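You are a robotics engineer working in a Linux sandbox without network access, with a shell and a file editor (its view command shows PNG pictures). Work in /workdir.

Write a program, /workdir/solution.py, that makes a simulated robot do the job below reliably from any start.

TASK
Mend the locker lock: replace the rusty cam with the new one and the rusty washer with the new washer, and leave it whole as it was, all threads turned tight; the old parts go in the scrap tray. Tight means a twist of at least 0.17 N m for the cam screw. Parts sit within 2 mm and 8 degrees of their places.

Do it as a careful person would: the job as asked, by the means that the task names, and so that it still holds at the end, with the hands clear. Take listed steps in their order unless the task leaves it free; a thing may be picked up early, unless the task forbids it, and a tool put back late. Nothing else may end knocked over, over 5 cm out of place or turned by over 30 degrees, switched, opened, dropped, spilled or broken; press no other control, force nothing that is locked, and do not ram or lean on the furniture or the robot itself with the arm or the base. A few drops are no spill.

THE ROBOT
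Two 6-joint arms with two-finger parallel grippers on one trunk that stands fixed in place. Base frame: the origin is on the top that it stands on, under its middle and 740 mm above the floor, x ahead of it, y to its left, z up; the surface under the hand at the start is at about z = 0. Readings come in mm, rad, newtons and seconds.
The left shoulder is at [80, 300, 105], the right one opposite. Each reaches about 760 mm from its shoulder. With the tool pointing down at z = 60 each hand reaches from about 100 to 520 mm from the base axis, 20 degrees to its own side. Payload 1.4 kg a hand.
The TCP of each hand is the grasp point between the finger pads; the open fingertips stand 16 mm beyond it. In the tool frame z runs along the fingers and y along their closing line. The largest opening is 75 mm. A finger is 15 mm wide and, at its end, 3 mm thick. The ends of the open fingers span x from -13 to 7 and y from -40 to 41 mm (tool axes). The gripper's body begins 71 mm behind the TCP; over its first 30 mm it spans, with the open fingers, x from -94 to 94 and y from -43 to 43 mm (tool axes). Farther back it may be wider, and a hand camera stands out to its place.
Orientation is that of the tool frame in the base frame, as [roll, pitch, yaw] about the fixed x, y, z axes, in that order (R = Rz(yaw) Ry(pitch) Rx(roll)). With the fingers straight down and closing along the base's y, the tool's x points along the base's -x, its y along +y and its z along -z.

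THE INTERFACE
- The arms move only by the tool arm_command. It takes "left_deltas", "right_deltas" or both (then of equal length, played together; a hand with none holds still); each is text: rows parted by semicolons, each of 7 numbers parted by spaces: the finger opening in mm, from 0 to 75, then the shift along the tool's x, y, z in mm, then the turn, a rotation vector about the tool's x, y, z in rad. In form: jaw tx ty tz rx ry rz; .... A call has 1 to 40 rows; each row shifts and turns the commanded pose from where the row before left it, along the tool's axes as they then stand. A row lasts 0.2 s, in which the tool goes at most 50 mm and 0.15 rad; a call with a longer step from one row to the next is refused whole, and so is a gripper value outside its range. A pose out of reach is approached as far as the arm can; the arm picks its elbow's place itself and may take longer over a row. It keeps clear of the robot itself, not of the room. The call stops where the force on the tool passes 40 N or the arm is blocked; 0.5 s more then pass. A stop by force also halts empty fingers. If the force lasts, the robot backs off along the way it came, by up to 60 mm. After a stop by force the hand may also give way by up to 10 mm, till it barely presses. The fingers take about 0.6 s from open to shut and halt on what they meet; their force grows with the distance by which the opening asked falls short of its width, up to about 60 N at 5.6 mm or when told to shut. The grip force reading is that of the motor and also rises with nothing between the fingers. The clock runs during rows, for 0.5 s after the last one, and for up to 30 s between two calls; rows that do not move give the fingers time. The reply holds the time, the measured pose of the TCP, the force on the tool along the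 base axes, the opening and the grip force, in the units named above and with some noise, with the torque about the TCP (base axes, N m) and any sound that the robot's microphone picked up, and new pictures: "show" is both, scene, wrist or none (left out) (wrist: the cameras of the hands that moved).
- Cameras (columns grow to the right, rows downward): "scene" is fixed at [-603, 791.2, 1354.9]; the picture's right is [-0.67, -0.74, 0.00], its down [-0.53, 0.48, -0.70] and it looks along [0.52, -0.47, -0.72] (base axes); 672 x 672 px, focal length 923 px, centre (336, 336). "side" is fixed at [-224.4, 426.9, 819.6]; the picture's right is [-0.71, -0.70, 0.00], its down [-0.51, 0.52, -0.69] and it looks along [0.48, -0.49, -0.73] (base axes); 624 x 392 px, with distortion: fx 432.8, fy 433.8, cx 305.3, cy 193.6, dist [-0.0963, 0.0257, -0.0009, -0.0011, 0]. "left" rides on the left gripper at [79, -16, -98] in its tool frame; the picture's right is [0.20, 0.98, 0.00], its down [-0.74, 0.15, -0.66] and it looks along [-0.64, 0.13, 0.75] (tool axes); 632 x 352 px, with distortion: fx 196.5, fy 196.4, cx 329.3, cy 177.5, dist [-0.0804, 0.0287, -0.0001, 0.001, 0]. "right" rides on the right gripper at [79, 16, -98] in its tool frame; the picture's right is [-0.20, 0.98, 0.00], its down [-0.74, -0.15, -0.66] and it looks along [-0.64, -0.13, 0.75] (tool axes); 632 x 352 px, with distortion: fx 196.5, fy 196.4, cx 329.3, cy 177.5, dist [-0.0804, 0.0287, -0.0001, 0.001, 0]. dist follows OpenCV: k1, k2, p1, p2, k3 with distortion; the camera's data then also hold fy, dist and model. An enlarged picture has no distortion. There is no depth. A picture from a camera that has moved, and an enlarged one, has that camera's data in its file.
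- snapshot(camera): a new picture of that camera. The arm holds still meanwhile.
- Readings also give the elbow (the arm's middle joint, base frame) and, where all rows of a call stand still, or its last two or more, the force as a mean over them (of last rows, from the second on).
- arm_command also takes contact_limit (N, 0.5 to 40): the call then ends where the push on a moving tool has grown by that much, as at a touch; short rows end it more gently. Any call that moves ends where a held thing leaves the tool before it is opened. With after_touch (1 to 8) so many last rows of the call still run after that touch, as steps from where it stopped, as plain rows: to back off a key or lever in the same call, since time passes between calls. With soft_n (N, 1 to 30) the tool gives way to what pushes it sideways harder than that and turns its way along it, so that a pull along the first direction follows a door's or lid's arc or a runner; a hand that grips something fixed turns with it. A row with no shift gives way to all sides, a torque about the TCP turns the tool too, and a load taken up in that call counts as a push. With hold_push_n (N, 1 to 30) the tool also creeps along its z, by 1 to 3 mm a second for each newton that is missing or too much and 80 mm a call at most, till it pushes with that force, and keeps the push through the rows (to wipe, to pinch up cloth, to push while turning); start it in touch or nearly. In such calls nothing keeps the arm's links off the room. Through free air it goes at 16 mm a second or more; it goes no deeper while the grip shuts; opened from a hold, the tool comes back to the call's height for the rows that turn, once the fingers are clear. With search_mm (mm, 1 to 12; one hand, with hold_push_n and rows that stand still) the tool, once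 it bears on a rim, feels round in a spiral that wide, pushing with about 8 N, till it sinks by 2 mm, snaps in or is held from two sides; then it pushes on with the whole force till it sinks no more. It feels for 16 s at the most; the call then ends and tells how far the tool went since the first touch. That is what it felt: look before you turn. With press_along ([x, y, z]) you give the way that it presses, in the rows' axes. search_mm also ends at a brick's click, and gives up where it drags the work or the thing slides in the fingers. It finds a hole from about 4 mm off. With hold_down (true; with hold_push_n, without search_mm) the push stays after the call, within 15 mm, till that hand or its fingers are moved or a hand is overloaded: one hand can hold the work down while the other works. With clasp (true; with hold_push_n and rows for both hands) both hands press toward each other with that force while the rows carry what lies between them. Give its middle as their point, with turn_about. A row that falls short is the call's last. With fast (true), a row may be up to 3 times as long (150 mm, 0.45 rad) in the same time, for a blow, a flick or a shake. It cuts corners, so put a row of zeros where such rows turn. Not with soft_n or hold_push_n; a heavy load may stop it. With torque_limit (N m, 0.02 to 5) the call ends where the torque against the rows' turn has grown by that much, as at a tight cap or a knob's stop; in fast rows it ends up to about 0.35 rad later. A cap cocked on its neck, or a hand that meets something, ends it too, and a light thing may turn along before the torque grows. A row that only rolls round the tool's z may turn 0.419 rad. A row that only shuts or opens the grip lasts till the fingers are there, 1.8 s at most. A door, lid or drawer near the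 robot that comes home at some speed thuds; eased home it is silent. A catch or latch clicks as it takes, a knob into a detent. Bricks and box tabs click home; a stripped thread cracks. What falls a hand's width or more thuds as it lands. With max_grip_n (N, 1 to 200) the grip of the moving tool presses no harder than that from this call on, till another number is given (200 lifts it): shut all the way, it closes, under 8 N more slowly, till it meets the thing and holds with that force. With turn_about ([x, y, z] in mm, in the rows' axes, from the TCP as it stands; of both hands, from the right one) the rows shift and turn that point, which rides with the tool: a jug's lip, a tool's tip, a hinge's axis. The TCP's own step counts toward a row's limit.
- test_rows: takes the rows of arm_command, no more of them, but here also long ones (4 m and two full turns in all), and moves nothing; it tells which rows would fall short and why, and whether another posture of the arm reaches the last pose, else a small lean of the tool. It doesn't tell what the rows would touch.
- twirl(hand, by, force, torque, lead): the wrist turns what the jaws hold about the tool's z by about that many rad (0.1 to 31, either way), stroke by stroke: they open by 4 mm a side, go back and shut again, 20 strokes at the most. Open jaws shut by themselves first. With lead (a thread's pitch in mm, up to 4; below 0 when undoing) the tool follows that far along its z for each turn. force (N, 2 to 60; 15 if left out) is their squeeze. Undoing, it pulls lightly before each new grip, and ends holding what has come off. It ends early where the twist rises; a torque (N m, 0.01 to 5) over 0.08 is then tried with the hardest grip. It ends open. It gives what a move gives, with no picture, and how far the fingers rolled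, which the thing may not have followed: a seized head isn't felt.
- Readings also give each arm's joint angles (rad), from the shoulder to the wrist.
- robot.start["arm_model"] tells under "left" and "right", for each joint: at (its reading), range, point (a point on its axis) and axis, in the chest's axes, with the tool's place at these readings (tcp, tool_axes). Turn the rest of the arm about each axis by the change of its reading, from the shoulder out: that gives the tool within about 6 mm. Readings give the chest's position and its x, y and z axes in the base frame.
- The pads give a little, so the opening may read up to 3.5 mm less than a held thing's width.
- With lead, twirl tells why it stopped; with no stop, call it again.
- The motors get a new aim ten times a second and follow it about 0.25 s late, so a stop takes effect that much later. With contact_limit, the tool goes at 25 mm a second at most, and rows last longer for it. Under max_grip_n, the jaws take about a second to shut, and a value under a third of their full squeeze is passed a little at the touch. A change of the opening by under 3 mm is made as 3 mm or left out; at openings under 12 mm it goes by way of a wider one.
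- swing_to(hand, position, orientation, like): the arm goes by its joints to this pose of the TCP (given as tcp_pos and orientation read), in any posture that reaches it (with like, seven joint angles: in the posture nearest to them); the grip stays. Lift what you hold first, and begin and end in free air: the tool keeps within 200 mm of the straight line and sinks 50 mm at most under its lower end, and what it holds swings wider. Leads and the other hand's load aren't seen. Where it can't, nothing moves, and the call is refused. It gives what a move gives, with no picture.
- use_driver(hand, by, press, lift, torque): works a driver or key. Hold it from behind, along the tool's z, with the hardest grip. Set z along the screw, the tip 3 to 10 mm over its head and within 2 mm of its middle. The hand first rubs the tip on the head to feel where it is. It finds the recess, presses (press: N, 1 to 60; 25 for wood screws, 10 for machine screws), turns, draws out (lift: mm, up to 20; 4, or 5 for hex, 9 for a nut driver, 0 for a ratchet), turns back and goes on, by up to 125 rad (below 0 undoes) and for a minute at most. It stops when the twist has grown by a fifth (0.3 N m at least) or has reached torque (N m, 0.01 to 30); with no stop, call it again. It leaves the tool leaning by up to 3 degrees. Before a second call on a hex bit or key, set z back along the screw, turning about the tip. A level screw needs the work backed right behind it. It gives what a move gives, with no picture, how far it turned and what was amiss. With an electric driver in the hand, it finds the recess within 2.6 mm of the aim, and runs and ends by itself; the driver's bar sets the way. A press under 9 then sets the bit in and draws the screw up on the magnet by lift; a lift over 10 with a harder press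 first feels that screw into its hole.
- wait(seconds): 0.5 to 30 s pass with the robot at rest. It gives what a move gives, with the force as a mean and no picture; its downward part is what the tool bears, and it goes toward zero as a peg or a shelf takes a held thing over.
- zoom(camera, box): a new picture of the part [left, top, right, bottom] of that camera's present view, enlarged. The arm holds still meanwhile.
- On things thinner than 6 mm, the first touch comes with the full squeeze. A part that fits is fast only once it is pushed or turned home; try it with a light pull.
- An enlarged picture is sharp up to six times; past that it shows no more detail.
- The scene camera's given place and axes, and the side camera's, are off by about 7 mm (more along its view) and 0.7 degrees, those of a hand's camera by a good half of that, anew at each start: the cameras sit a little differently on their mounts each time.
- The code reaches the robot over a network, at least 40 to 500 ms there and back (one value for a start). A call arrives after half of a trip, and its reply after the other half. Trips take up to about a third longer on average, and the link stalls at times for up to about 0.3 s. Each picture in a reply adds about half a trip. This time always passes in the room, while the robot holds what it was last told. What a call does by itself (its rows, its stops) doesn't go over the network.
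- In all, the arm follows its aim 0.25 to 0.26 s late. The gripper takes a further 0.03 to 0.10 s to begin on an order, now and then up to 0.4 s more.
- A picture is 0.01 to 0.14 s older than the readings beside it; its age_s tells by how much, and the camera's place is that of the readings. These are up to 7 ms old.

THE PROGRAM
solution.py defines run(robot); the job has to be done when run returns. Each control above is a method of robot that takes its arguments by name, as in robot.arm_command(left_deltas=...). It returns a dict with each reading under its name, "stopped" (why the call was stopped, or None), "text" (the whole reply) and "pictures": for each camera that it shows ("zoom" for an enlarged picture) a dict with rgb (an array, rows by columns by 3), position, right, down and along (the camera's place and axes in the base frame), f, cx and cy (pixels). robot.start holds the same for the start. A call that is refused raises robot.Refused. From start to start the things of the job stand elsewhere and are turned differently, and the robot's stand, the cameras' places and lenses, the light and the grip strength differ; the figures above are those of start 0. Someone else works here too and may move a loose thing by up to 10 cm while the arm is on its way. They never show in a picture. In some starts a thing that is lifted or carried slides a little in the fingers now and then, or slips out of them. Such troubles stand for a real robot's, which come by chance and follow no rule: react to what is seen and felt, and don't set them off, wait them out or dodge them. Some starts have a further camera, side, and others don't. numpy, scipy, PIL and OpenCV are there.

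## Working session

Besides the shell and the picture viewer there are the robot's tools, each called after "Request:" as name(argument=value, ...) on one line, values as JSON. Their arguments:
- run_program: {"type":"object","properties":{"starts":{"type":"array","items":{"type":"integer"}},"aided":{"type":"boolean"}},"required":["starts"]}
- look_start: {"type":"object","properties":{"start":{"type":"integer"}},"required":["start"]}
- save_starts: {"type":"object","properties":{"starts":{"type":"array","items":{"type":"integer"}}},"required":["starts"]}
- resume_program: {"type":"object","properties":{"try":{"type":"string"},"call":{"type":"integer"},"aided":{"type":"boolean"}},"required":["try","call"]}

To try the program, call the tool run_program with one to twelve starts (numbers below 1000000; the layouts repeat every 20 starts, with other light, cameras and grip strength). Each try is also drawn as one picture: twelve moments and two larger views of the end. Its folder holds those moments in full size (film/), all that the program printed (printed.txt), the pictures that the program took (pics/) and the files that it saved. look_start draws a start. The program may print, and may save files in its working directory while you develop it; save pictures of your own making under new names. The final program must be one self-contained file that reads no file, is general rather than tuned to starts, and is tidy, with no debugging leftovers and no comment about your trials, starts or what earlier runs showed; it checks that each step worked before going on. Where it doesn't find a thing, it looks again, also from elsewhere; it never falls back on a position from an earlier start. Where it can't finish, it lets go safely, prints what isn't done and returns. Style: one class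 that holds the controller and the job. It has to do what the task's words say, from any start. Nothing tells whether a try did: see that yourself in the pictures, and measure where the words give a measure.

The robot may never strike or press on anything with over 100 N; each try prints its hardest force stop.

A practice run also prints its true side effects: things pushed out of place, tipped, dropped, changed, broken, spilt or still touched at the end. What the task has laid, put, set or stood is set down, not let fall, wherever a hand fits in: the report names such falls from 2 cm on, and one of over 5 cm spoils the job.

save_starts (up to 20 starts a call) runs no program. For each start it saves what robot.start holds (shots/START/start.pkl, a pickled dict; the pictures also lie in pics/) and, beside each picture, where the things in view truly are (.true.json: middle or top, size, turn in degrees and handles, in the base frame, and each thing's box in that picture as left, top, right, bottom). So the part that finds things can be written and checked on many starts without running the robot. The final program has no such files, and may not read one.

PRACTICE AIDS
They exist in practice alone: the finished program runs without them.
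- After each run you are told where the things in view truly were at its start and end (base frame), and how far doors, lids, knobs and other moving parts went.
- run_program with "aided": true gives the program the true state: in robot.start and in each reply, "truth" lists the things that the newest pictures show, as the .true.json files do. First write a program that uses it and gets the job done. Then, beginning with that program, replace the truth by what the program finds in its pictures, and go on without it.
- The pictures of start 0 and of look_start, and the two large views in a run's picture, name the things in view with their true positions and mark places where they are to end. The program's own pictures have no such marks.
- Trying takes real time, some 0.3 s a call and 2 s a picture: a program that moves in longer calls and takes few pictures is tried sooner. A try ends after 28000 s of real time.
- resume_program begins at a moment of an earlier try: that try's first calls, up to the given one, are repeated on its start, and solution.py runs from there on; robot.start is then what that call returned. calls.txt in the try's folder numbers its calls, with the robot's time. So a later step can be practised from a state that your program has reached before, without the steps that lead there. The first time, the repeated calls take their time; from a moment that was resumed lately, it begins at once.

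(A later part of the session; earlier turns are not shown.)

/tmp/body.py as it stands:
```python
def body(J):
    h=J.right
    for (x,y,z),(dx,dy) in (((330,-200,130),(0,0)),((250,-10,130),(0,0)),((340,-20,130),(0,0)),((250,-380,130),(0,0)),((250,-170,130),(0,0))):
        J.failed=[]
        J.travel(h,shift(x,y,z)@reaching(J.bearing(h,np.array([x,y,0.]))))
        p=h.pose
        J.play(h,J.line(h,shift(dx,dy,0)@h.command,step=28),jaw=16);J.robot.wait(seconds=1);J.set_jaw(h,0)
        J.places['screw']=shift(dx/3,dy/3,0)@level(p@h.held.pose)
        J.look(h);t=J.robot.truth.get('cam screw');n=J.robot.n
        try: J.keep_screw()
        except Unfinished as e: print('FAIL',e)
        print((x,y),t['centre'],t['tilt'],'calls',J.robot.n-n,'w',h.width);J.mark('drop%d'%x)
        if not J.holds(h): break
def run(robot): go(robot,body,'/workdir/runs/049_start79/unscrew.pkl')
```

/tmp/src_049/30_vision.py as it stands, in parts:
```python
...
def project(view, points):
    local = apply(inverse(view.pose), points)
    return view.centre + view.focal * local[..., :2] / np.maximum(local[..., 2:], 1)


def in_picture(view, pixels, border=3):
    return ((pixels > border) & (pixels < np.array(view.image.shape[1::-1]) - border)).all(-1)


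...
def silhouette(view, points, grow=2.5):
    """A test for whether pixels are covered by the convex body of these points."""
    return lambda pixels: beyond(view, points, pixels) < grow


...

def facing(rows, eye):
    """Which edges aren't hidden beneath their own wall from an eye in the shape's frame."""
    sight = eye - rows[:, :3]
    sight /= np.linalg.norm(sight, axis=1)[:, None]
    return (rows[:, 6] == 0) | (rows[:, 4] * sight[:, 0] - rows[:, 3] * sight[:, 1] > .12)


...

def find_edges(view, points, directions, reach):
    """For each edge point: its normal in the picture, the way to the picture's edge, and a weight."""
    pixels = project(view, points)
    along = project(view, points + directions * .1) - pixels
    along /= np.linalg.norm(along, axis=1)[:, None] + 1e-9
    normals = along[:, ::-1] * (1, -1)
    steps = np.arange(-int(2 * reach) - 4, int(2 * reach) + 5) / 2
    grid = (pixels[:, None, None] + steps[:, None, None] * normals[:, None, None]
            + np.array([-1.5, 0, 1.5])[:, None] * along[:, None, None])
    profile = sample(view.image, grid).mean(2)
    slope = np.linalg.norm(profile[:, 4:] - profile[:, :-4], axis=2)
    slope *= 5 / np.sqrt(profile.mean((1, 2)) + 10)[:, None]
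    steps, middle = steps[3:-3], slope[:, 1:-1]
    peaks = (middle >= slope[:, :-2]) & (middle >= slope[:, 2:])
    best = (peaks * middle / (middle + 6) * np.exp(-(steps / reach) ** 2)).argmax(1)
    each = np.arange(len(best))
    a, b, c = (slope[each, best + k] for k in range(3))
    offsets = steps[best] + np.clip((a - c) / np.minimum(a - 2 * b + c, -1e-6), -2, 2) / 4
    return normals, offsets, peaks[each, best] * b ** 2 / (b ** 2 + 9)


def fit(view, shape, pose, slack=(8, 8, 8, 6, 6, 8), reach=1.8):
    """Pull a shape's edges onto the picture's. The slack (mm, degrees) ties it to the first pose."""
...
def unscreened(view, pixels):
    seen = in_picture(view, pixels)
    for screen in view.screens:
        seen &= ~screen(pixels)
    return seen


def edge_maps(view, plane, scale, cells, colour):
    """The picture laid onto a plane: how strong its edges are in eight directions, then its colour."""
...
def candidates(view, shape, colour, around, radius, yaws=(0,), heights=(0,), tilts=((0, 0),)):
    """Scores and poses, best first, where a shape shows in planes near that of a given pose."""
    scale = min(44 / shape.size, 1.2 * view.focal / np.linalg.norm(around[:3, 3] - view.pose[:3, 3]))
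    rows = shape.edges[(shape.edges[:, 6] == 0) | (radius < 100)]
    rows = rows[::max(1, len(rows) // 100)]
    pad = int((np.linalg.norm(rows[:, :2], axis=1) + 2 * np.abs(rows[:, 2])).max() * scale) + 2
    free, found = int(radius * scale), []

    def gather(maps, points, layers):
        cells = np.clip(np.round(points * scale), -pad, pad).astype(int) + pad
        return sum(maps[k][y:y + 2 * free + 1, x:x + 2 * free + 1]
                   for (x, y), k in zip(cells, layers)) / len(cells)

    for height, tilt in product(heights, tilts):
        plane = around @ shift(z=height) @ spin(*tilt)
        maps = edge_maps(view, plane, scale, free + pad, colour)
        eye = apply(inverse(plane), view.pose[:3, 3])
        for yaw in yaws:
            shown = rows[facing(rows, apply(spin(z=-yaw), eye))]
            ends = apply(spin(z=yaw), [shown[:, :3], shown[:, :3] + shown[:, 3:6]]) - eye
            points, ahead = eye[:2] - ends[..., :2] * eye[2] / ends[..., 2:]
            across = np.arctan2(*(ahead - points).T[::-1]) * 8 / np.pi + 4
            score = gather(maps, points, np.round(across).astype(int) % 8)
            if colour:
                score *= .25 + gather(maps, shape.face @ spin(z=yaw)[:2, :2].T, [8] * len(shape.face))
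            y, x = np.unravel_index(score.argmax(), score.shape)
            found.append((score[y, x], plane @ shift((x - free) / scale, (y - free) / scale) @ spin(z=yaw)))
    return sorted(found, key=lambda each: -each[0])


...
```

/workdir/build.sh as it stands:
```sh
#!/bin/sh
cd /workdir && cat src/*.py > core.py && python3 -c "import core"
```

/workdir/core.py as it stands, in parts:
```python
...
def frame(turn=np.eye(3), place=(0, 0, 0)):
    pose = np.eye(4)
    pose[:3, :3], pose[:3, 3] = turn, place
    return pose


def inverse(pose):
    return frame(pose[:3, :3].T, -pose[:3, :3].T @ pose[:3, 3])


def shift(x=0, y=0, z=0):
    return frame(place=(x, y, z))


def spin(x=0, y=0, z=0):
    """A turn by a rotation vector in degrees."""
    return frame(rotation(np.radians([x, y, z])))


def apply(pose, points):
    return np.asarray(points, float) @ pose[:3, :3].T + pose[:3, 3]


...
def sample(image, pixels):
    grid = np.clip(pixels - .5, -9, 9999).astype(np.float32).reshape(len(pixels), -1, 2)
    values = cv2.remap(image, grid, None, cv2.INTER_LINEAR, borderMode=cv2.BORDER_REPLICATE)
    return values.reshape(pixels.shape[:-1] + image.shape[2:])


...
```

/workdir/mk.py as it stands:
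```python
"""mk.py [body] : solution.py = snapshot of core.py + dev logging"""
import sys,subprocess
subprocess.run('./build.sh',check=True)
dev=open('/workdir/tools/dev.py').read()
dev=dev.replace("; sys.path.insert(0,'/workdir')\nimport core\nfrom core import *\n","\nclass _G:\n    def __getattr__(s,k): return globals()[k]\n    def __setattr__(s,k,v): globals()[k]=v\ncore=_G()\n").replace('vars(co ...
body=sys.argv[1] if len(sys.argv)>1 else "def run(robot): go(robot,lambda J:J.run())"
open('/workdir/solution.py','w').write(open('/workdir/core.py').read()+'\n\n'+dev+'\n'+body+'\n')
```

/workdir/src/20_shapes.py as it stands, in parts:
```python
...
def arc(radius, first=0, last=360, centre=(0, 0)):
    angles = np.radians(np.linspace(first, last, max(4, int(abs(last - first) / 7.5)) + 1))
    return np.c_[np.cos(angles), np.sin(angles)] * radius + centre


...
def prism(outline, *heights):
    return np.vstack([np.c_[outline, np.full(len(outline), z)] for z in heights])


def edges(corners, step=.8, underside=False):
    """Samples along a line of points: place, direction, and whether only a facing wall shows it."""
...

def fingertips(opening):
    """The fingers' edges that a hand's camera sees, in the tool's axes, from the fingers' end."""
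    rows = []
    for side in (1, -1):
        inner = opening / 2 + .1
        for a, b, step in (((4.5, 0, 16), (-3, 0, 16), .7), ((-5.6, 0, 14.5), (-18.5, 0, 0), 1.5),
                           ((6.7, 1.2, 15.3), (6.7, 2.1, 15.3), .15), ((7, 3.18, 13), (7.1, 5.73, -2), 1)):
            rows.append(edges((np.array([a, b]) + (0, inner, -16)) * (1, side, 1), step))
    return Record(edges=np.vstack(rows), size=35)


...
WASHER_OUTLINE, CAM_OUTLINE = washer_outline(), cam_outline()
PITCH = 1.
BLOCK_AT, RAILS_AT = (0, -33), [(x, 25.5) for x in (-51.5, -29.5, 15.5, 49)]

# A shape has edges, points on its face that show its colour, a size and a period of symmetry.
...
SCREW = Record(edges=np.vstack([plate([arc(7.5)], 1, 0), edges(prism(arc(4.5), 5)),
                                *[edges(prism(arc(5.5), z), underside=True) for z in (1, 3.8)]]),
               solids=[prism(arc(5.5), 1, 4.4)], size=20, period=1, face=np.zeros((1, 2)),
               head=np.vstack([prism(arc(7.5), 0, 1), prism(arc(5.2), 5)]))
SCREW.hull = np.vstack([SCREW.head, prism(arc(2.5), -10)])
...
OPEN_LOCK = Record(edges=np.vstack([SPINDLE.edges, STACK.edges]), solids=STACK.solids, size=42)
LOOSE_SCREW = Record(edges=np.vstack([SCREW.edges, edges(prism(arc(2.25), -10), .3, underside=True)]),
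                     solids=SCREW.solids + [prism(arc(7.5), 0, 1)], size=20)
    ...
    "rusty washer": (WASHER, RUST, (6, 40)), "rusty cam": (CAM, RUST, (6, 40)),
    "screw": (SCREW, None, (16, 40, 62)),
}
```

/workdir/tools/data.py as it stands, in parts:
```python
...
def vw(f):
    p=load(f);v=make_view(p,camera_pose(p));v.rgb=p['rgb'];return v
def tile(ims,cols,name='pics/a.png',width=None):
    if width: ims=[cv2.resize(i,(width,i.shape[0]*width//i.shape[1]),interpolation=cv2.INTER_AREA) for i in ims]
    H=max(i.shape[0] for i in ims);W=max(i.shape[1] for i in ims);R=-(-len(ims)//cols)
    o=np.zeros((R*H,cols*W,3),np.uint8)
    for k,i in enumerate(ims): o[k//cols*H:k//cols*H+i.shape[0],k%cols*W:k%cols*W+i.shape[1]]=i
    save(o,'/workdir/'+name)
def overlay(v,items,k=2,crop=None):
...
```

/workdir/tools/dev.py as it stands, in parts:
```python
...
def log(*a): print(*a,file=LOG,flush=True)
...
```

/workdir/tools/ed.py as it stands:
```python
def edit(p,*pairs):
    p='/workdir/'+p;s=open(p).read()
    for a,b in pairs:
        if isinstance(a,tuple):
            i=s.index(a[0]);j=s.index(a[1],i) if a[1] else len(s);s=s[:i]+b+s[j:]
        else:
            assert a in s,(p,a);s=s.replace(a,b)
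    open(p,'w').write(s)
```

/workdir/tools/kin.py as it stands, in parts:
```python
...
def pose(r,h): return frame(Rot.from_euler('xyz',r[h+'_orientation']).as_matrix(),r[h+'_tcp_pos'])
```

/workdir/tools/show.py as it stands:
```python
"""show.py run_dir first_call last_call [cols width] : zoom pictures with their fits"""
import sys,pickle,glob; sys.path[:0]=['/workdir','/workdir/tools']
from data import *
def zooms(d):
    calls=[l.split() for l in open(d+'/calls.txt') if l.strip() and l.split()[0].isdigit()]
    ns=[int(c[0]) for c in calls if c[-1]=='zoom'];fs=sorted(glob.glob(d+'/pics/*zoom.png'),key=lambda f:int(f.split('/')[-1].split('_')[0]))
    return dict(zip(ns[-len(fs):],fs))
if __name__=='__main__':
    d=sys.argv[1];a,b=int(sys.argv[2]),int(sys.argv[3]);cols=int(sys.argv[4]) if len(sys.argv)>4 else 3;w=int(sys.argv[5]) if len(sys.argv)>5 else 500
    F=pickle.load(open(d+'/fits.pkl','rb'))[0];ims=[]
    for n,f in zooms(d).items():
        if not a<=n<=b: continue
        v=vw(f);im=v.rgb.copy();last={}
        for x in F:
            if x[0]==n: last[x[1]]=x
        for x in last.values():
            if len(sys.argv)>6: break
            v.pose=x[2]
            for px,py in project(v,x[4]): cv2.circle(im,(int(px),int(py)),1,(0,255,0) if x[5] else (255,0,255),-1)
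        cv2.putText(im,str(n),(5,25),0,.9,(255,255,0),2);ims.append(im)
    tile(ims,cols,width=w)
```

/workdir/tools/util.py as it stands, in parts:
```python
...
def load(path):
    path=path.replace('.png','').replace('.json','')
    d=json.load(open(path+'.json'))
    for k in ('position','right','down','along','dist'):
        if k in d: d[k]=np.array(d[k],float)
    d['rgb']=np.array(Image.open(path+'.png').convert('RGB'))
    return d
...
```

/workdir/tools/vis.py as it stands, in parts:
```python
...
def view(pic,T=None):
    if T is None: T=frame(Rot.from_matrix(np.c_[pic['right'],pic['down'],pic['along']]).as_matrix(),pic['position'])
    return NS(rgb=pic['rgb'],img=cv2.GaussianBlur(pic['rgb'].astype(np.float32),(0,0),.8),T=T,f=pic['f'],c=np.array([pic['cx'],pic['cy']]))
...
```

Request:
resume_program(try="049_start79", call=121, aided=true)

```text
start 79: the program ran to its end; ended at 374 s after 71 calls; force stops 0; side effects: none; picture: runs/054_start79/film.png
truly, at the start (base frame, mm): new washer middle [194.0, -96.0, 2.0], turned -67.0 degrees; new cam middle [183.0, 70.0, 18.0], turned -58.0 degrees; cam screw middle [300.0, -90.0, 57.0], turned -90.0 degrees; rusty cam middle [300.0, -79.0, 58.0], turned -90.0 degrees; rusty washer middle [300.0, -90.0, 55.0], turned -90.0 degrees; scrap tray top [273.0, 267.0, 4.0], turned -101.0 degrees; red scrap tray middle [273.0, 267.0, 15.0], turned -101.0 degrees; leaflet middle [594.0, -134.0, 133.0], turned -99.0 degrees; cross screwdriver middle [343.0, 36.0, 15.0], turned -94.0 degrees; spares board middle [223.0, 54.0, 10.0], turned -58.0 degrees
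truly, at the end (base frame, mm): new washer middle [194.0, -96.0, 2.0], turned -67.0 degrees; new cam middle [183.0, 70.0, 18.0], turned -58.0 degrees; cam screw middle [331.0, -175.0, 39.0], turned 88.0 degrees; rusty cam middle [300.0, -80.0, 59.0], turned -90.0 degrees; rusty washer middle [300.0, -90.0, 56.0], turned -90.0 degrees; scrap tray top [273.0, 267.0, 4.0], turned -101.0 degrees; red scrap tray middle [273.0, 267.0, 15.0], turned -101.0 degrees; spares board middle [223.0, 54.0, 10.0], turned -58.0 degrees; cross screwdriver middle [343.0, 36.0, 15.0], turned -94.0 degrees
FAIL not found: screw
(330, -200) [331.0, -175.0, 39.0] 180 calls 66 w 23.9
```

```bash
cd /workdir && sed -i 's/jaw=16/jaw=30/; s/((330,-200,130),(0,0)),/((330,-210,60),(0,0)),/; s/(250,-10,130)/(250,-10,30)/; s/(340,-20,130)/(340,-20,30)/; s/(250,-380,130)/(250,-380,30)/; s/(250,-170,130)/(250,-170,55)/' /tmp/body.py && grep -n "for (x" /tmp/body.py && python3 mk.py "$(cat /tmp/body.py)"
```

```text
3:    for (x,y,z),(dx,dy) in (((330,-210,60),(0,0)),((250,-10,30),(0,0)),((340,-20,30),(0,0)),((250,-380,30),(0,0)),((250,-170,55),(0,0))):
```

Request:
resume_program(try="049_start79", call=121, aided=true)

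```text
start 79: the program ran to its end; ended at 372 s after 70 calls; force stops 0; side effects: none; picture: runs/055_start79/film.png
truly, at the start (base frame, mm): new washer middle [194.0, -96.0, 2.0], turned -67.0 degrees; new cam middle [183.0, 70.0, 18.0], turned -58.0 degrees; cam screw middle [300.0, -90.0, 57.0], turned -90.0 degrees; rusty cam middle [300.0, -79.0, 58.0], turned -90.0 degrees; rusty washer middle [300.0, -90.0, 55.0], turned -90.0 degrees; scrap tray top [273.0, 267.0, 4.0], turned -101.0 degrees; red scrap tray middle [273.0, 267.0, 15.0], turned -101.0 degrees; leaflet middle [594.0, -134.0, 133.0], turned -99.0 degrees; cross screwdriver middle [343.0, 36.0, 15.0], turned -94.0 degrees; spares board middle [223.0, 54.0, 10.0], turned -58.0 degrees
truly, at the end (base frame, mm): new washer middle [194.0, -96.0, 2.0], turned -67.0 degrees; new cam middle [183.0, 70.0, 18.0], turned -58.0 degrees; cam screw middle [332.0, -204.0, 37.0], turned -70.0 degrees; rusty cam middle [300.0, -80.0, 59.0], turned -90.0 degrees; rusty washer middle [300.0, -90.0, 56.0], turned -90.0 degrees; scrap tray top [273.0, 267.0, 4.0], turned -101.0 degrees; red scrap tray middle [273.0, 267.0, 15.0], turned -101.0 degrees; spares board middle [223.0, 54.0, 10.0], turned -58.0 degrees; cross screwdriver middle [343.0, 36.0, 15.0], turned -94.0 degrees
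FAIL not found: screw
(330, -210) [332.0, -204.0, 37.0] 62 calls 65 w 23.9
```

```bash
cd /workdir && cat > /tmp/e3.py <<'E'
import sys; sys.path.insert(0,'/workdir/tools')
from ed import edit
edit('src/20_shapes.py',
("""def fingertips(opening):""",'''def screw_edges(eye):
    """The loose screw's rims and flanks that show from an eye in its frame."""
    across = np.array([-eye[1], eye[0]]) / (np.hypot(*eye[:2]) + 1e-9)
    flanks = [edges([(*across * radius, low), (*across * radius, high)], .5)
              for size, low, high in ((2.45, -9.7, 0), (5.5, 1, 3.8)) for radius in (size, -size)]
    rows = np.vstack([LOOSE_SCREW.edges, *flanks])
    rays = rows[:, None, :3] + np.geomspace(.3, 18, 40)[:, None] * eye / np.linalg.norm(eye)
    inside = np.hypot(rays[..., 0], rays[..., 1]) < np.interp(rays[..., 2], *SCREW_PROFILE, 0, 0) - .1
    return rows[~inside.any(1)]


def fingertips(opening):'''),
("""PITCH = 1.
""","""PITCH = 1.
SCREW_PROFILE = (-10, -9.7, -.3, -.3, 1.3, 1.3, 3.8, 5), (2.25, 2.5, 2.5, 7.5, 7.5, 5.5, 5.5, 4.5)  # z, radius
"""),
(("LOOSE_SCREW = ","BLOCK = "),"""OLD_LOOSE = Record(edges=np.vstack([SCREW.edges, edges(prism(arc(2.25), -10), .3, underside=True)]),
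                     solids=SCREW.solids + [prism(arc(7.5), 0, 1)], size=20)
LOOSE_SCREW = Record(edges=np.vstack([edges(prism(arc(radius), z)) for radius, z in
                                      ((2.25, -10), (7.5, 0), (7.5, 1), (5.5, 1), (5.5, 3.8), (4.5, 5))]),
                     size=20, period=1, face=np.zeros((1, 2)))
"""),
("size=20, period=1, face=np.zeros((1, 2)),\n               head","size=20,\n               head"),
('"screw": (SCREW, None, (16, 40, 62))','"screw": (LOOSE_SCREW, None, (14, 39, 63))'))
edit('src/30_vision.py',
(("def facing(","def find_edges("),'''def facing(shape, eye):
    """The edges that aren't hidden beneath their own wall from an eye in the shape's frame."""
    if shape is LOOSE_SCREW:
        return screw_edges(eye)
    rows = shape.edges
    sight = eye - rows[:, :3]
    sight /= np.linalg.norm(sight, axis=1)[:, None]
    return rows[(rows[:, 6] == 0) | (rows[:, 4] * sight[:, 0] - rows[:, 3] * sight[:, 1] > .12)]


def shown_edges(view, shape, pose):
    """The edges of a shape that the camera can see."""
    rows = facing(shape, apply(inverse(pose), view.pose[:3, 3]))
    pixels = project(view, apply(pose, rows[:, :3]))
    shown = unscreened(view, pixels)
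    for solid in getattr(shape, "solids", ()):
        below = rows[:, 2] < solid[:, 2].min() + .01
        shown &= ~(below & silhouette(view, apply(pose, solid), -.5)(pixels))
    return rows[shown]


'''),
(("    rows = shape.edges[(shape.edges[:, 6] == 0)","    free, found"),'''    pad = int((np.linalg.norm(shape.edges[:, :2], axis=1) + 2 * np.abs(shape.edges[:, 2])).max() * scale) + 2
'''),
(("    for height, tilt in product(heights, tilts):","    return sorted(found"),'''    for height in heights:
        plane = around @ shift(z=height)
        maps = edge_maps(view, plane, scale, free + pad, colour)
        eye = apply(inverse(plane), view.pose[:3, 3])
        for turn in (spin(*tilt) @ spin(z=yaw) for tilt in tilts for yaw in yaws):
            rows = facing(shape, apply(inverse(turn), eye))
            rows = rows[(rows[:, 6] == 0) | (radius < 100)]
            rows = rows[::max(1, len(rows) // 80)]
            ends = apply(turn, [rows[:, :3], rows[:, :3] + rows[:, 3:6]]) - eye
            points, ahead = eye[:2] - ends[..., :2] * eye[2] / ends[..., 2:]
            across = np.arctan2(*(ahead - points).T[::-1]) * 8 / np.pi + 4
            score = gather(maps, points, np.round(across).astype(int) % 8)
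            if colour:
                score *= .25 + gather(maps, shape.face @ turn[:2, :2].T, [8] * len(shape.face))
            y, x = np.unravel_index(score.argmax(), score.shape)
            found.append((score[y, x], plane @ shift((x - free) / scale, (y - free) / scale) @ turn))
'''))
E
cp -r src /tmp/src_055; python3 /tmp/e3.py; ./build.sh; cat > /tmp/t2.py <<'E'
import sys; sys.path[:0]=['/workdir','/workdir/tools']
from show import *
np.set_printoptions(precision=1,suppress=True,linewidth=200)
import time
T=[(0,0),*arc(40)[:-1:4],*arc(62)[:-1:2],*arc(125)[:-1:4],(180,0)]
ims=[]
for r,c in (('052',(299,-86,64)),('053',(331,-175,39)),('055',(332,-204,37))):
    d=f'/workdir/runs/{r}_start79';Z=zooms(d);k=0
    for n,f in Z.items():
        v=vw(f)
        if not in_picture(v,project(v,np.array(c,float)),30) or v.focal<300 or k>=4: continue
        k+=1;t0=time.time()
        cs=candidates(v,LOOSE_SCREW,None,shift(*c)@shift(6,-5,3),30,(0,),(-12,-6,0,6,12),T)
        fs=sorted((fit(v,LOOSE_SCREW,p,reach=1.1) for _,p in cs[:5]),key=lambda f:-f.score);b=fs[0]
        print(r,n,round(v.focal),[round(float(s),2) for s,_ in cs[:2]],[round(float(f.score),2) for f in fs],b.pose[:3,3],round(np.degrees(np.arccos(b.pose[2,2]))),round(time.time()-t0,1))
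        ims.append(overlay(v,[(LOOSE_SCREW,b.pose)],3,(np.array(c,float),18)))
tile(ims,4,width=280)
E
python3 /tmp/t2.py
```

```text
052 130 918 [0.62, 0.62] [0.55, 0.54, 0.54, 0.41, 0.38] [297.2 -81.6  63.6] 128 0.6
052 131 843 [0.64, 0.63] [0.6, 0.6, 0.6, 0.6, 0.57] [299.2 -80.   59.3] 125 0.6
052 140 1066 [0.6, 0.59] [0.43, 0.43, 0.42, 0.42, 0.42] [303.  -91.7  65.4] 125 0.6
053 129 1048 [0.68, 0.65] [0.67, 0.62, 0.6, 0.6, 0.58] [ 339.6 -172.7   24.7] 177 0.8
053 130 975 [0.67, 0.65] [0.69, 0.69, 0.69, 0.69, 0.59] [ 339.5 -172.9   24.9] 177 0.9
053 131 900 [0.67, 0.64] [0.7, 0.69, 0.69, 0.62, 0.62] [ 339.3 -172.9   25. ] 177 0.8
055 129 804 [0.61, 0.61] [0.48, 0.47, 0.36, 0.33, 0.32] [ 367.5 -239.3    9.7] 64 0.6
055 130 982 [0.61, 0.6] [0.54, 0.48, 0.42, 0.4, 0.33] [ 349.9 -212.4   14.9] 67 0.6
055 131 910 [0.61, 0.61] [0.5, 0.46, 0.32, 0.31, 0.3] [ 349.8 -215.3   14.9] 67 0.6
```

View /workdir/pics/a.png

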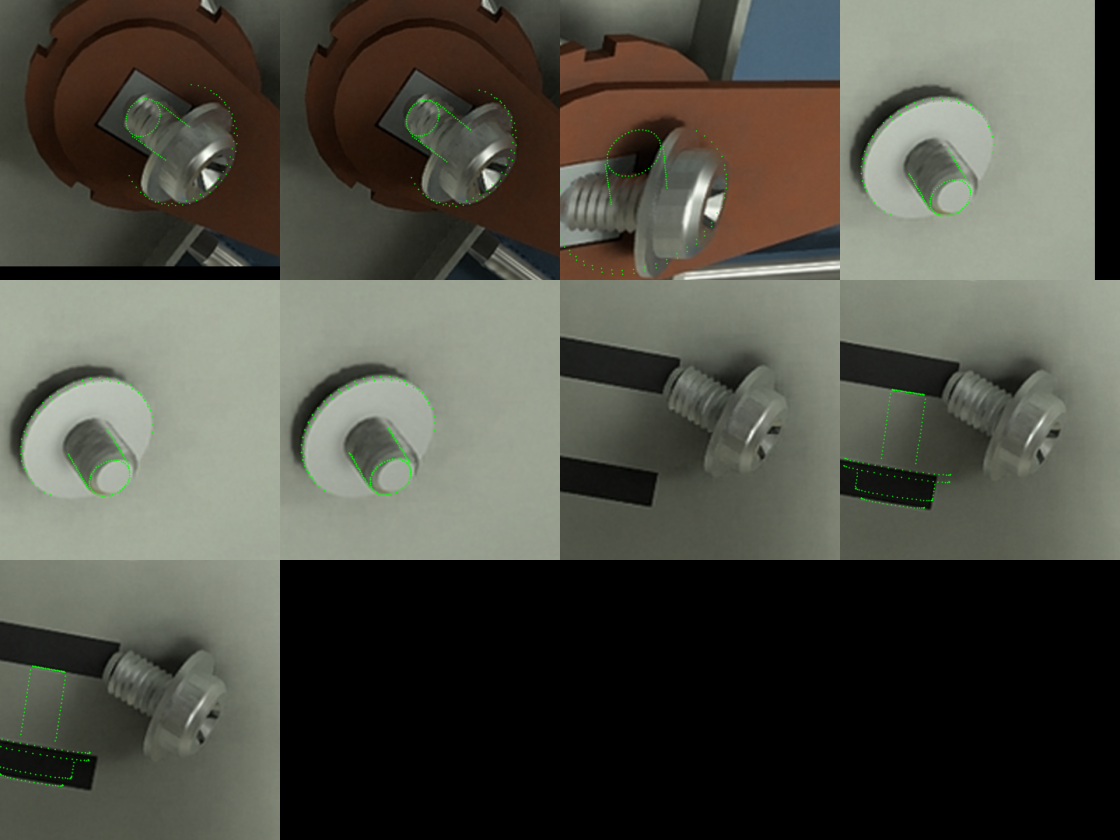

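```bash
cd /workdir && cat > /tmp/t3.py <<'E'
import sys; sys.path[:0]=['/workdir','/workdir/tools']
from show import *
np.set_printoptions(precision=1,suppress=True,linewidth=200)
V=pickle.load(open('/workdir/runs/050_start79/views.pkl','rb'));Z=zooms('/workdir/runs/050_start79');fs=list(Z.values())
ims=[]
for i in (7,9):
    im,pose,f,c,t=V[i];v=vw(fs[i]);v.pose=pose
    b=fit(v,SCREW,shift(340.5,-228.5,42.5),(3,3,3,.5,.5,.01),reach=1.5);b=fit(v,SCREW,b.pose,(3,3,3,.5,.5,.01),reach=.6);print(b.pose[:3,3],b.score)
    ims.append(overlay(v,[(LOOSE_SCREW,b.pose)],4,(apply(b.pose,(0,0,-2)),11)))
v=vw(zooms('/workdir/runs/053_start79')[130])
b=fit(v,LOOSE_SCREW,shift(332.2,-174.5,37)@spin(x=180),(3,3,.01,.5,.5,.01),reach=1.5);print(b.pose[:3,3],b.score)
ims.append(overlay(v,[(LOOSE_SCREW,b.pose)],4,(apply(b.pose,(0,0,-2)),11)))
tile(ims,3,width=420)
E
python3 /tmp/t3.py
```

```text
[ 337.9 -228.9   44.4] 0.34520189123679346
[ 342.  -227.9   41.5] 0.29149146358499656
[ 332.  -175.1   37. ] 0.2787183859858517
```

View /workdir/pics/a.png

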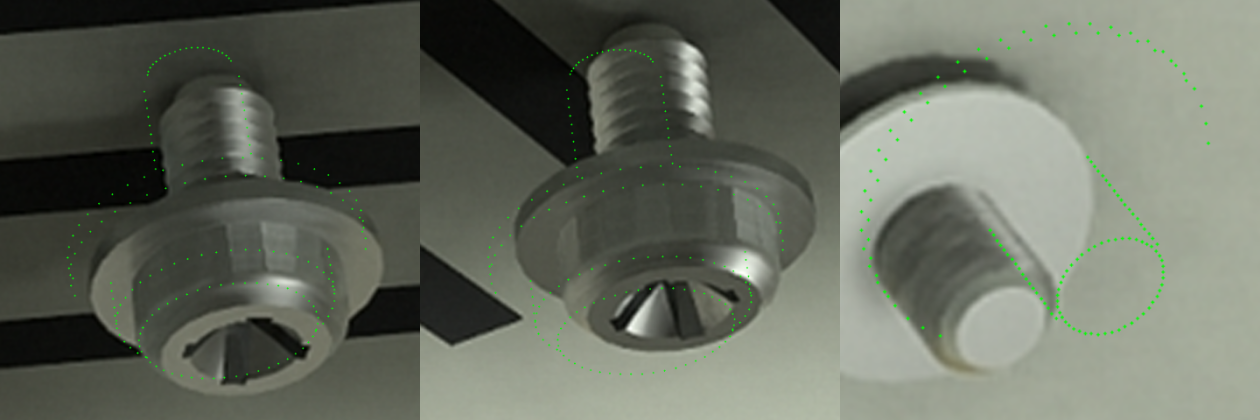

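```bash
cd /workdir && python3 - <<'E'
import sys; sys.path.insert(0,'/workdir/tools')
from ed import edit
edit('src/20_shapes.py',("(2.45, -9.7, 0)","(2.95, -9.1, 0)"),("(-10, -9.7, -.3, -.3, 1.3, 1.3, 3.8, 5), (2.25, 2.5, 2.5, 7.5, 7.5, 5.5, 5.5, 4.5)","(-10, -9.1, 0, 0, 1, 1, 3.8, 5), (2.25, 2.95, 2.95, 7.5, 7.5, 5.5, 5.5, 4.5)"),
(("LOOSE_SCREW = Record(edges=np.vstack([edges","BLOCK = "),"""LOOSE_SCREW = Record(edges=np.vstack([edges(prism(arc(radius)[::1 + (radius < 3)], z))
                                      for z, radius in zip(*SCREW_PROFILE)]),
                     size=20, period=1, face=np.zeros((1, 2)))
"""),("np.geomspace(.3, 18, 40)","np.linspace(.3, 18, 60)"))
E
./build.sh; cat > /tmp/t2.py <<'E'
import sys; sys.path[:0]=['/workdir','/workdir/tools']
from show import *
np.set_printoptions(precision=1,suppress=True,linewidth=200)
import time
T=[(0,0),*arc(45)[:-1:3],*arc(62)[:-1:2],(180,0)]
ims=[]
for r,c in (('052',(299,-86,64)),('053',(331,-175,39)),('055',(332,-204,37)),('050',(340,-230,41))):
    d=f'/workdir/runs/{r}_start79';Z=zooms(d);k=0
    for n,f in Z.items():
        v=vw(f)
        if not in_picture(v,project(v,np.array(c,float)),30) or v.focal<300 or k>=4 or n in(130,): continue
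        k+=1;o=[]
        for rad,g in ((30,(6,-5,3)),(7,(0,0,0))):
            cs=candidates(v,LOOSE_SCREW,None,shift(*c)@shift(*g),rad,(0,),(-12,-6,0,6,12) if rad>10 else (-3,0,3),T)
            fs=sorted((fit(v,LOOSE_SCREW,p,reach=1.1) for _,p in cs[:8]),key=lambda f:-f.score);b=fs[0]
            o+=[round(float(cs[0][0]),2),round(float(b.score),2),b.pose[:3,3],round(np.degrees(np.arccos(b.pose[2,2]))),'|']
        print(r,n,round(v.focal),*o)
        ims.append(overlay(v,[(LOOSE_SCREW,b.pose)],3,(np.array(c,float),14)))
tile(ims,5,width=230)
E
python3 /tmp/t2.py
```

```text
052 131 843 0.59 0.73 [301.4 -77.5  54.5] 48 | 0.58 0.73 [301.3 -77.5  54.7] 48 |
052 140 1066 0.57 0.5 [315.8 -95.4  72.7] 62 | 0.52 0.45 [304.4 -89.7  63.3] 60 |
053 129 1048 0.65 0.71 [ 339.1 -173.3   25.8] 179 | 0.6 0.71 [ 339.  -173.4   26.1] 178 |
053 131 900 0.64 0.75 [ 339.  -173.2   26.1] 174 | 0.61 0.74 [ 338.9 -173.4   26. ] 179 |
055 129 804 0.65 0.46 [ 341.8 -216.    29.7] 62 | 0.45 0.47 [ 334.7 -199.    27.4] 61 |
055 131 910 0.65 0.43 [ 342.7 -214.9   29.3] 62 | 0.48 0.45 [ 328.9 -200.5   38.5] 43 |
050 126 352 0.72 0.93 [ 345.9 -226.1   28.9] 4 | 0.71 0.93 [ 345.7 -226.1   29.3] 4 |
050 128 511 0.73 0.85 [ 347.2 -225.9   27.8] 3 | 0.7 0.85 [ 347.1 -225.9   28. ] 2 |
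050 132 506 0.67 0.86 [ 347.2 -236.9   27.6] 3 | 0.65 0.86 [ 347.1 -236.8   27.9] 2 |
050 134 1142 0.68 0.39 [ 336.1 -226.9   46.7] 6 | 0.59 0.4 [ 336. -227.   47.] 5 |
```

View /workdir/pics/a.png

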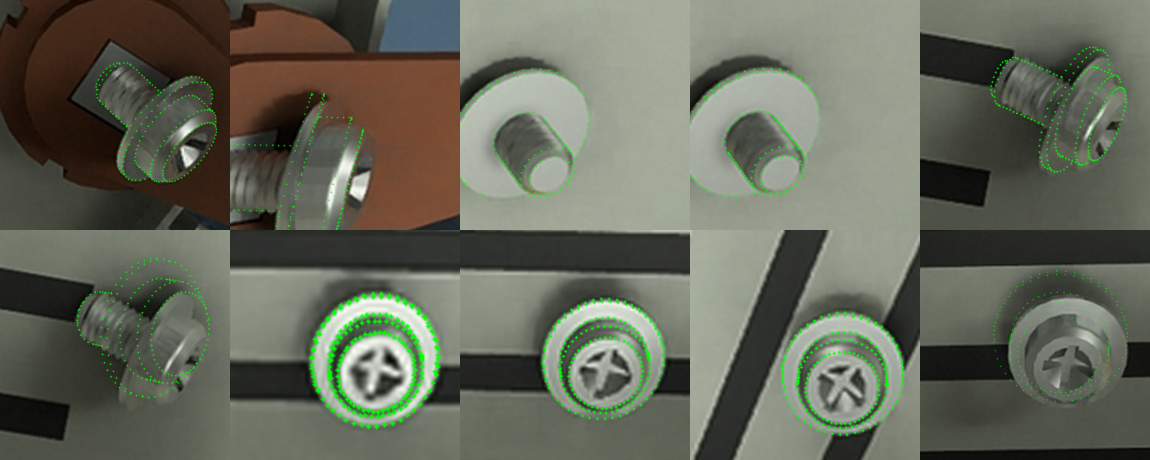

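```bash
cd /workdir && cat > /tmp/t2.py <<'E'
import sys; sys.path[:0]=['/workdir','/workdir/tools']
from show import *
np.set_printoptions(precision=1,suppress=True,linewidth=200)
import time
def views():
  for r,c in (('052',(299,-84,66)),('053',(331,-175,38)),('055',(333,-202,39)),('050',(340,-229,42))):
    d=f'/workdir/runs/{r}_start79';Z=zooms(d);k=0
    P={x[0]:x[2] for x in pickle.load(open(d+'/fits.pkl','rb'))[0]}
    if r=='050': P=dict(zip(Z,[v[1] for v in pickle.load(open(d+'/views.pkl','rb'))]))
    for n,f in Z.items():
        if n not in P: continue
        v=vw(f);v.pose=P[n]
        if in_picture(v,project(v,np.array(c,float)),30) and v.focal>300 and (r,n) not in (('052',130),('053',130)): yield r,n,v,c
if __name__=='__main__':
  T=[(0,0),*arc(45)[:-1:3],*arc(62)[:-1:2],(180,0)]
  ims=[]
  for r,n,v,c in views():
        o=[]
        for rad,g in ((30,(6,-5,3)),(7,(0,0,0))):
            cs=candidates(v,LOOSE_SCREW,None,shift(*c)@shift(*g),rad,(0,),(-12,-6,0,6,12) if rad>10 else (-3,0,3),T)
            fs=sorted((fit(v,LOOSE_SCREW,p,reach=1.1) for _,p in cs[:8]),key=lambda f:-f.score);b=fs[0]
            o+=[round(float(cs[0][0]),2),round(float(b.score),2),b.pose[:3,3],round(np.degrees(np.arccos(b.pose[2,2]))),'|']
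        print(r,n,round(v.focal),*o)
        ims.append(overlay(v,[(LOOSE_SCREW,b.pose)],3,(np.array(c,float),14)))
  tile(ims,6,width=200)
E
python3 /tmp/t2.py
```

```text
052 131 843 0.58 0.73 [297.5 -83.   66.6] 48 | 0.58 0.73 [297.5 -83.   66.6] 48 |
052 140 1066 0.56 0.49 [309.8 -96.4  84. ] 62 | 0.52 0.65 [303.8 -83.9  64. ] 48 |
053 129 1048 0.67 0.73 [ 334.1 -176.3   37.3] 176 | 0.66 0.73 [ 334.1 -176.3   37.3] 176 |
053 131 900 0.65 0.75 [ 333.5 -176.9   38.6] 174 | 0.66 0.76 [ 333.7 -176.7   38.3] 174 |
055 129 804 0.67 0.5 [ 338.3 -216.5   37.7] 62 | 0.45 0.66 [ 331.4 -201.8   35.9] 63 |
055 130 982 0.68 0.5 [ 329.8 -219.8   56.1] 64 | 0.45 0.63 [ 332.1 -201.7   35.9] 63 |
055 131 910 0.68 0.51 [ 330.7 -217.5   54.5] 64 | 0.46 0.64 [ 332.  -201.7   36.2] 63 |
050 126 352 0.72 0.93 [ 340.2 -228.6   40.4] 5 | 0.72 0.93 [ 340.1 -228.6   40.8] 4 |
050 128 511 0.72 0.86 [ 341.8 -228.3   39.7] 3 | 0.74 0.85 [ 341.7 -228.3   39.9] 3 |
050 130 518 0.56 0.78 [ 340.5 -228.8   42.1] 2 | 0.52 0.79 [ 340.9 -228.    40.6] 1 |
050 132 506 0.68 0.86 [ 342.8 -232.    40.1] 3 | 0.7 0.86 [ 342.9 -232.2   39.7] 3 |
050 134 1142 0.71 0.7 [ 341.  -228.5   40.9] 2 | 0.57 0.7 [ 340.9 -228.5   41. ] 2 |
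050 136 1150 0.6 0.7 [ 339.7 -228.5   41. ] 3 | 0.61 0.7 [ 339.6 -228.7   41.8] 2 |
050 138 1146 0.56 0.68 [ 342.3 -230.6   41.4] 1 | 0.56 0.68 [ 342.3 -230.5   41.6] 1 |
050 140 1138 0.56 0.7 [ 341.2 -227.9   43.8] 1 | 0.59 0.7 [ 341.2 -227.9   43.8] 1 |
050 142 1154 0.84 0.81 [ 338.3 -230.3   41.1] 4 | 0.84 0.8 [ 338.3 -230.3   41.3] 2 |
050 144 1165 0.62 0.7 [ 339.7 -228.9   41.5] 0 | 0.53 0.7 [ 339.7 -229.    41.5] 0 |
```

View /workdir/pics/a.png

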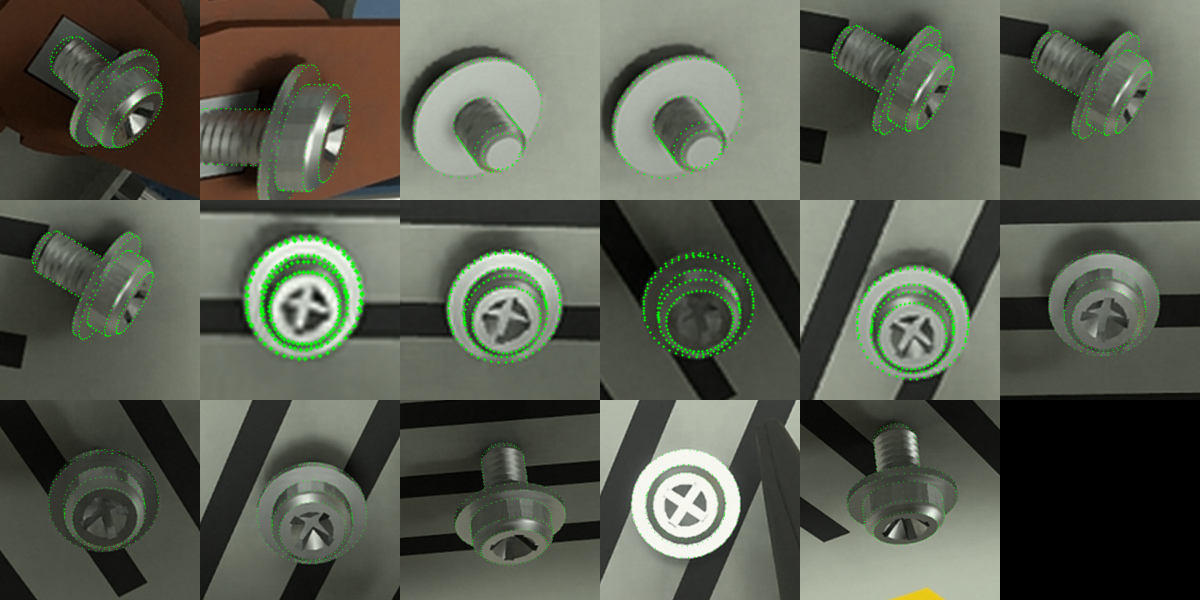

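```bash
cd /workdir && cat > /tmp/t4.py <<'E'
import sys; sys.path[:0]=['/workdir','/workdir/tools','/tmp']
from t2 import *
def busy(view,plane,scale,cells):
    native = view.focal / np.linalg.norm(plane[:3, 3] - view.pose[:3, 3])
    image = cv2.GaussianBlur(view.image, (0, 0), max(.3, .5 * native / scale))
    axis = np.arange(-cells, cells + 1) / scale
    pixels = project(view, apply(plane, np.dstack([*np.meshgrid(axis, axis), np.zeros((len(axis),) * 2)])))
    seen, top = unscreened(view, pixels), cv2.GaussianBlur(sample(image, pixels), (0, 0), .8)
    dx, dy = (cv2.Sobel(np.log(top + 12), cv2.CV_32F, k, 1 - k) / 8 for k in (1, 0))
    sl=np.array([np.linalg.norm(dx * float(np.cos(a)) + dy * float(np.sin(a)), axis=2) for a in np.arange(8) * np.pi / 8])
    m=sl.max(0);w=m**2/(m**2+.03**2)*seen
    e=np.min([cv2.GaussianBlur((w*(s==m)).astype(np.float32),(0,0),4*scale) for s in sl],0)
    return top,e
ims=[]
items=[x for x in views() if (x[0],x[1]) in (('052',131),('053',131),('055',129),('050',126),('050',130))]
d='/workdir/runs/055_start79';Z=zooms(d);P={x[0]:x[2] for x in pickle.load(open(d+'/fits.pkl','rb'))[0]}
v=vw(Z[132]);v.pose=P[131];items.append(('055',132,v,(333,-202,39)))
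for r,n,v,c in items:
    top,e=busy(v,shift(*c),2.2,200 if v.focal<400 else 110);k=len(e)//2
    print(r,n,round(v.focal),e[k,k].round(3),e.max().round(3))
    ims+=[cv2.resize(top.astype(np.uint8),(200,200)),cv2.resize(np.dstack([np.clip(e/.05,0,1)*255]*3).astype(np.uint8),(200,200))]
tile(ims,6,width=200)
E
python3 /tmp/t4.py
```

```text
052 131 843 0.067 0.082
053 131 900 0.041 0.065
055 129 804 0.053 0.075
050 126 352 0.079 0.09
050 130 518 0.054 0.076
055 132 186 0.034 0.056
```

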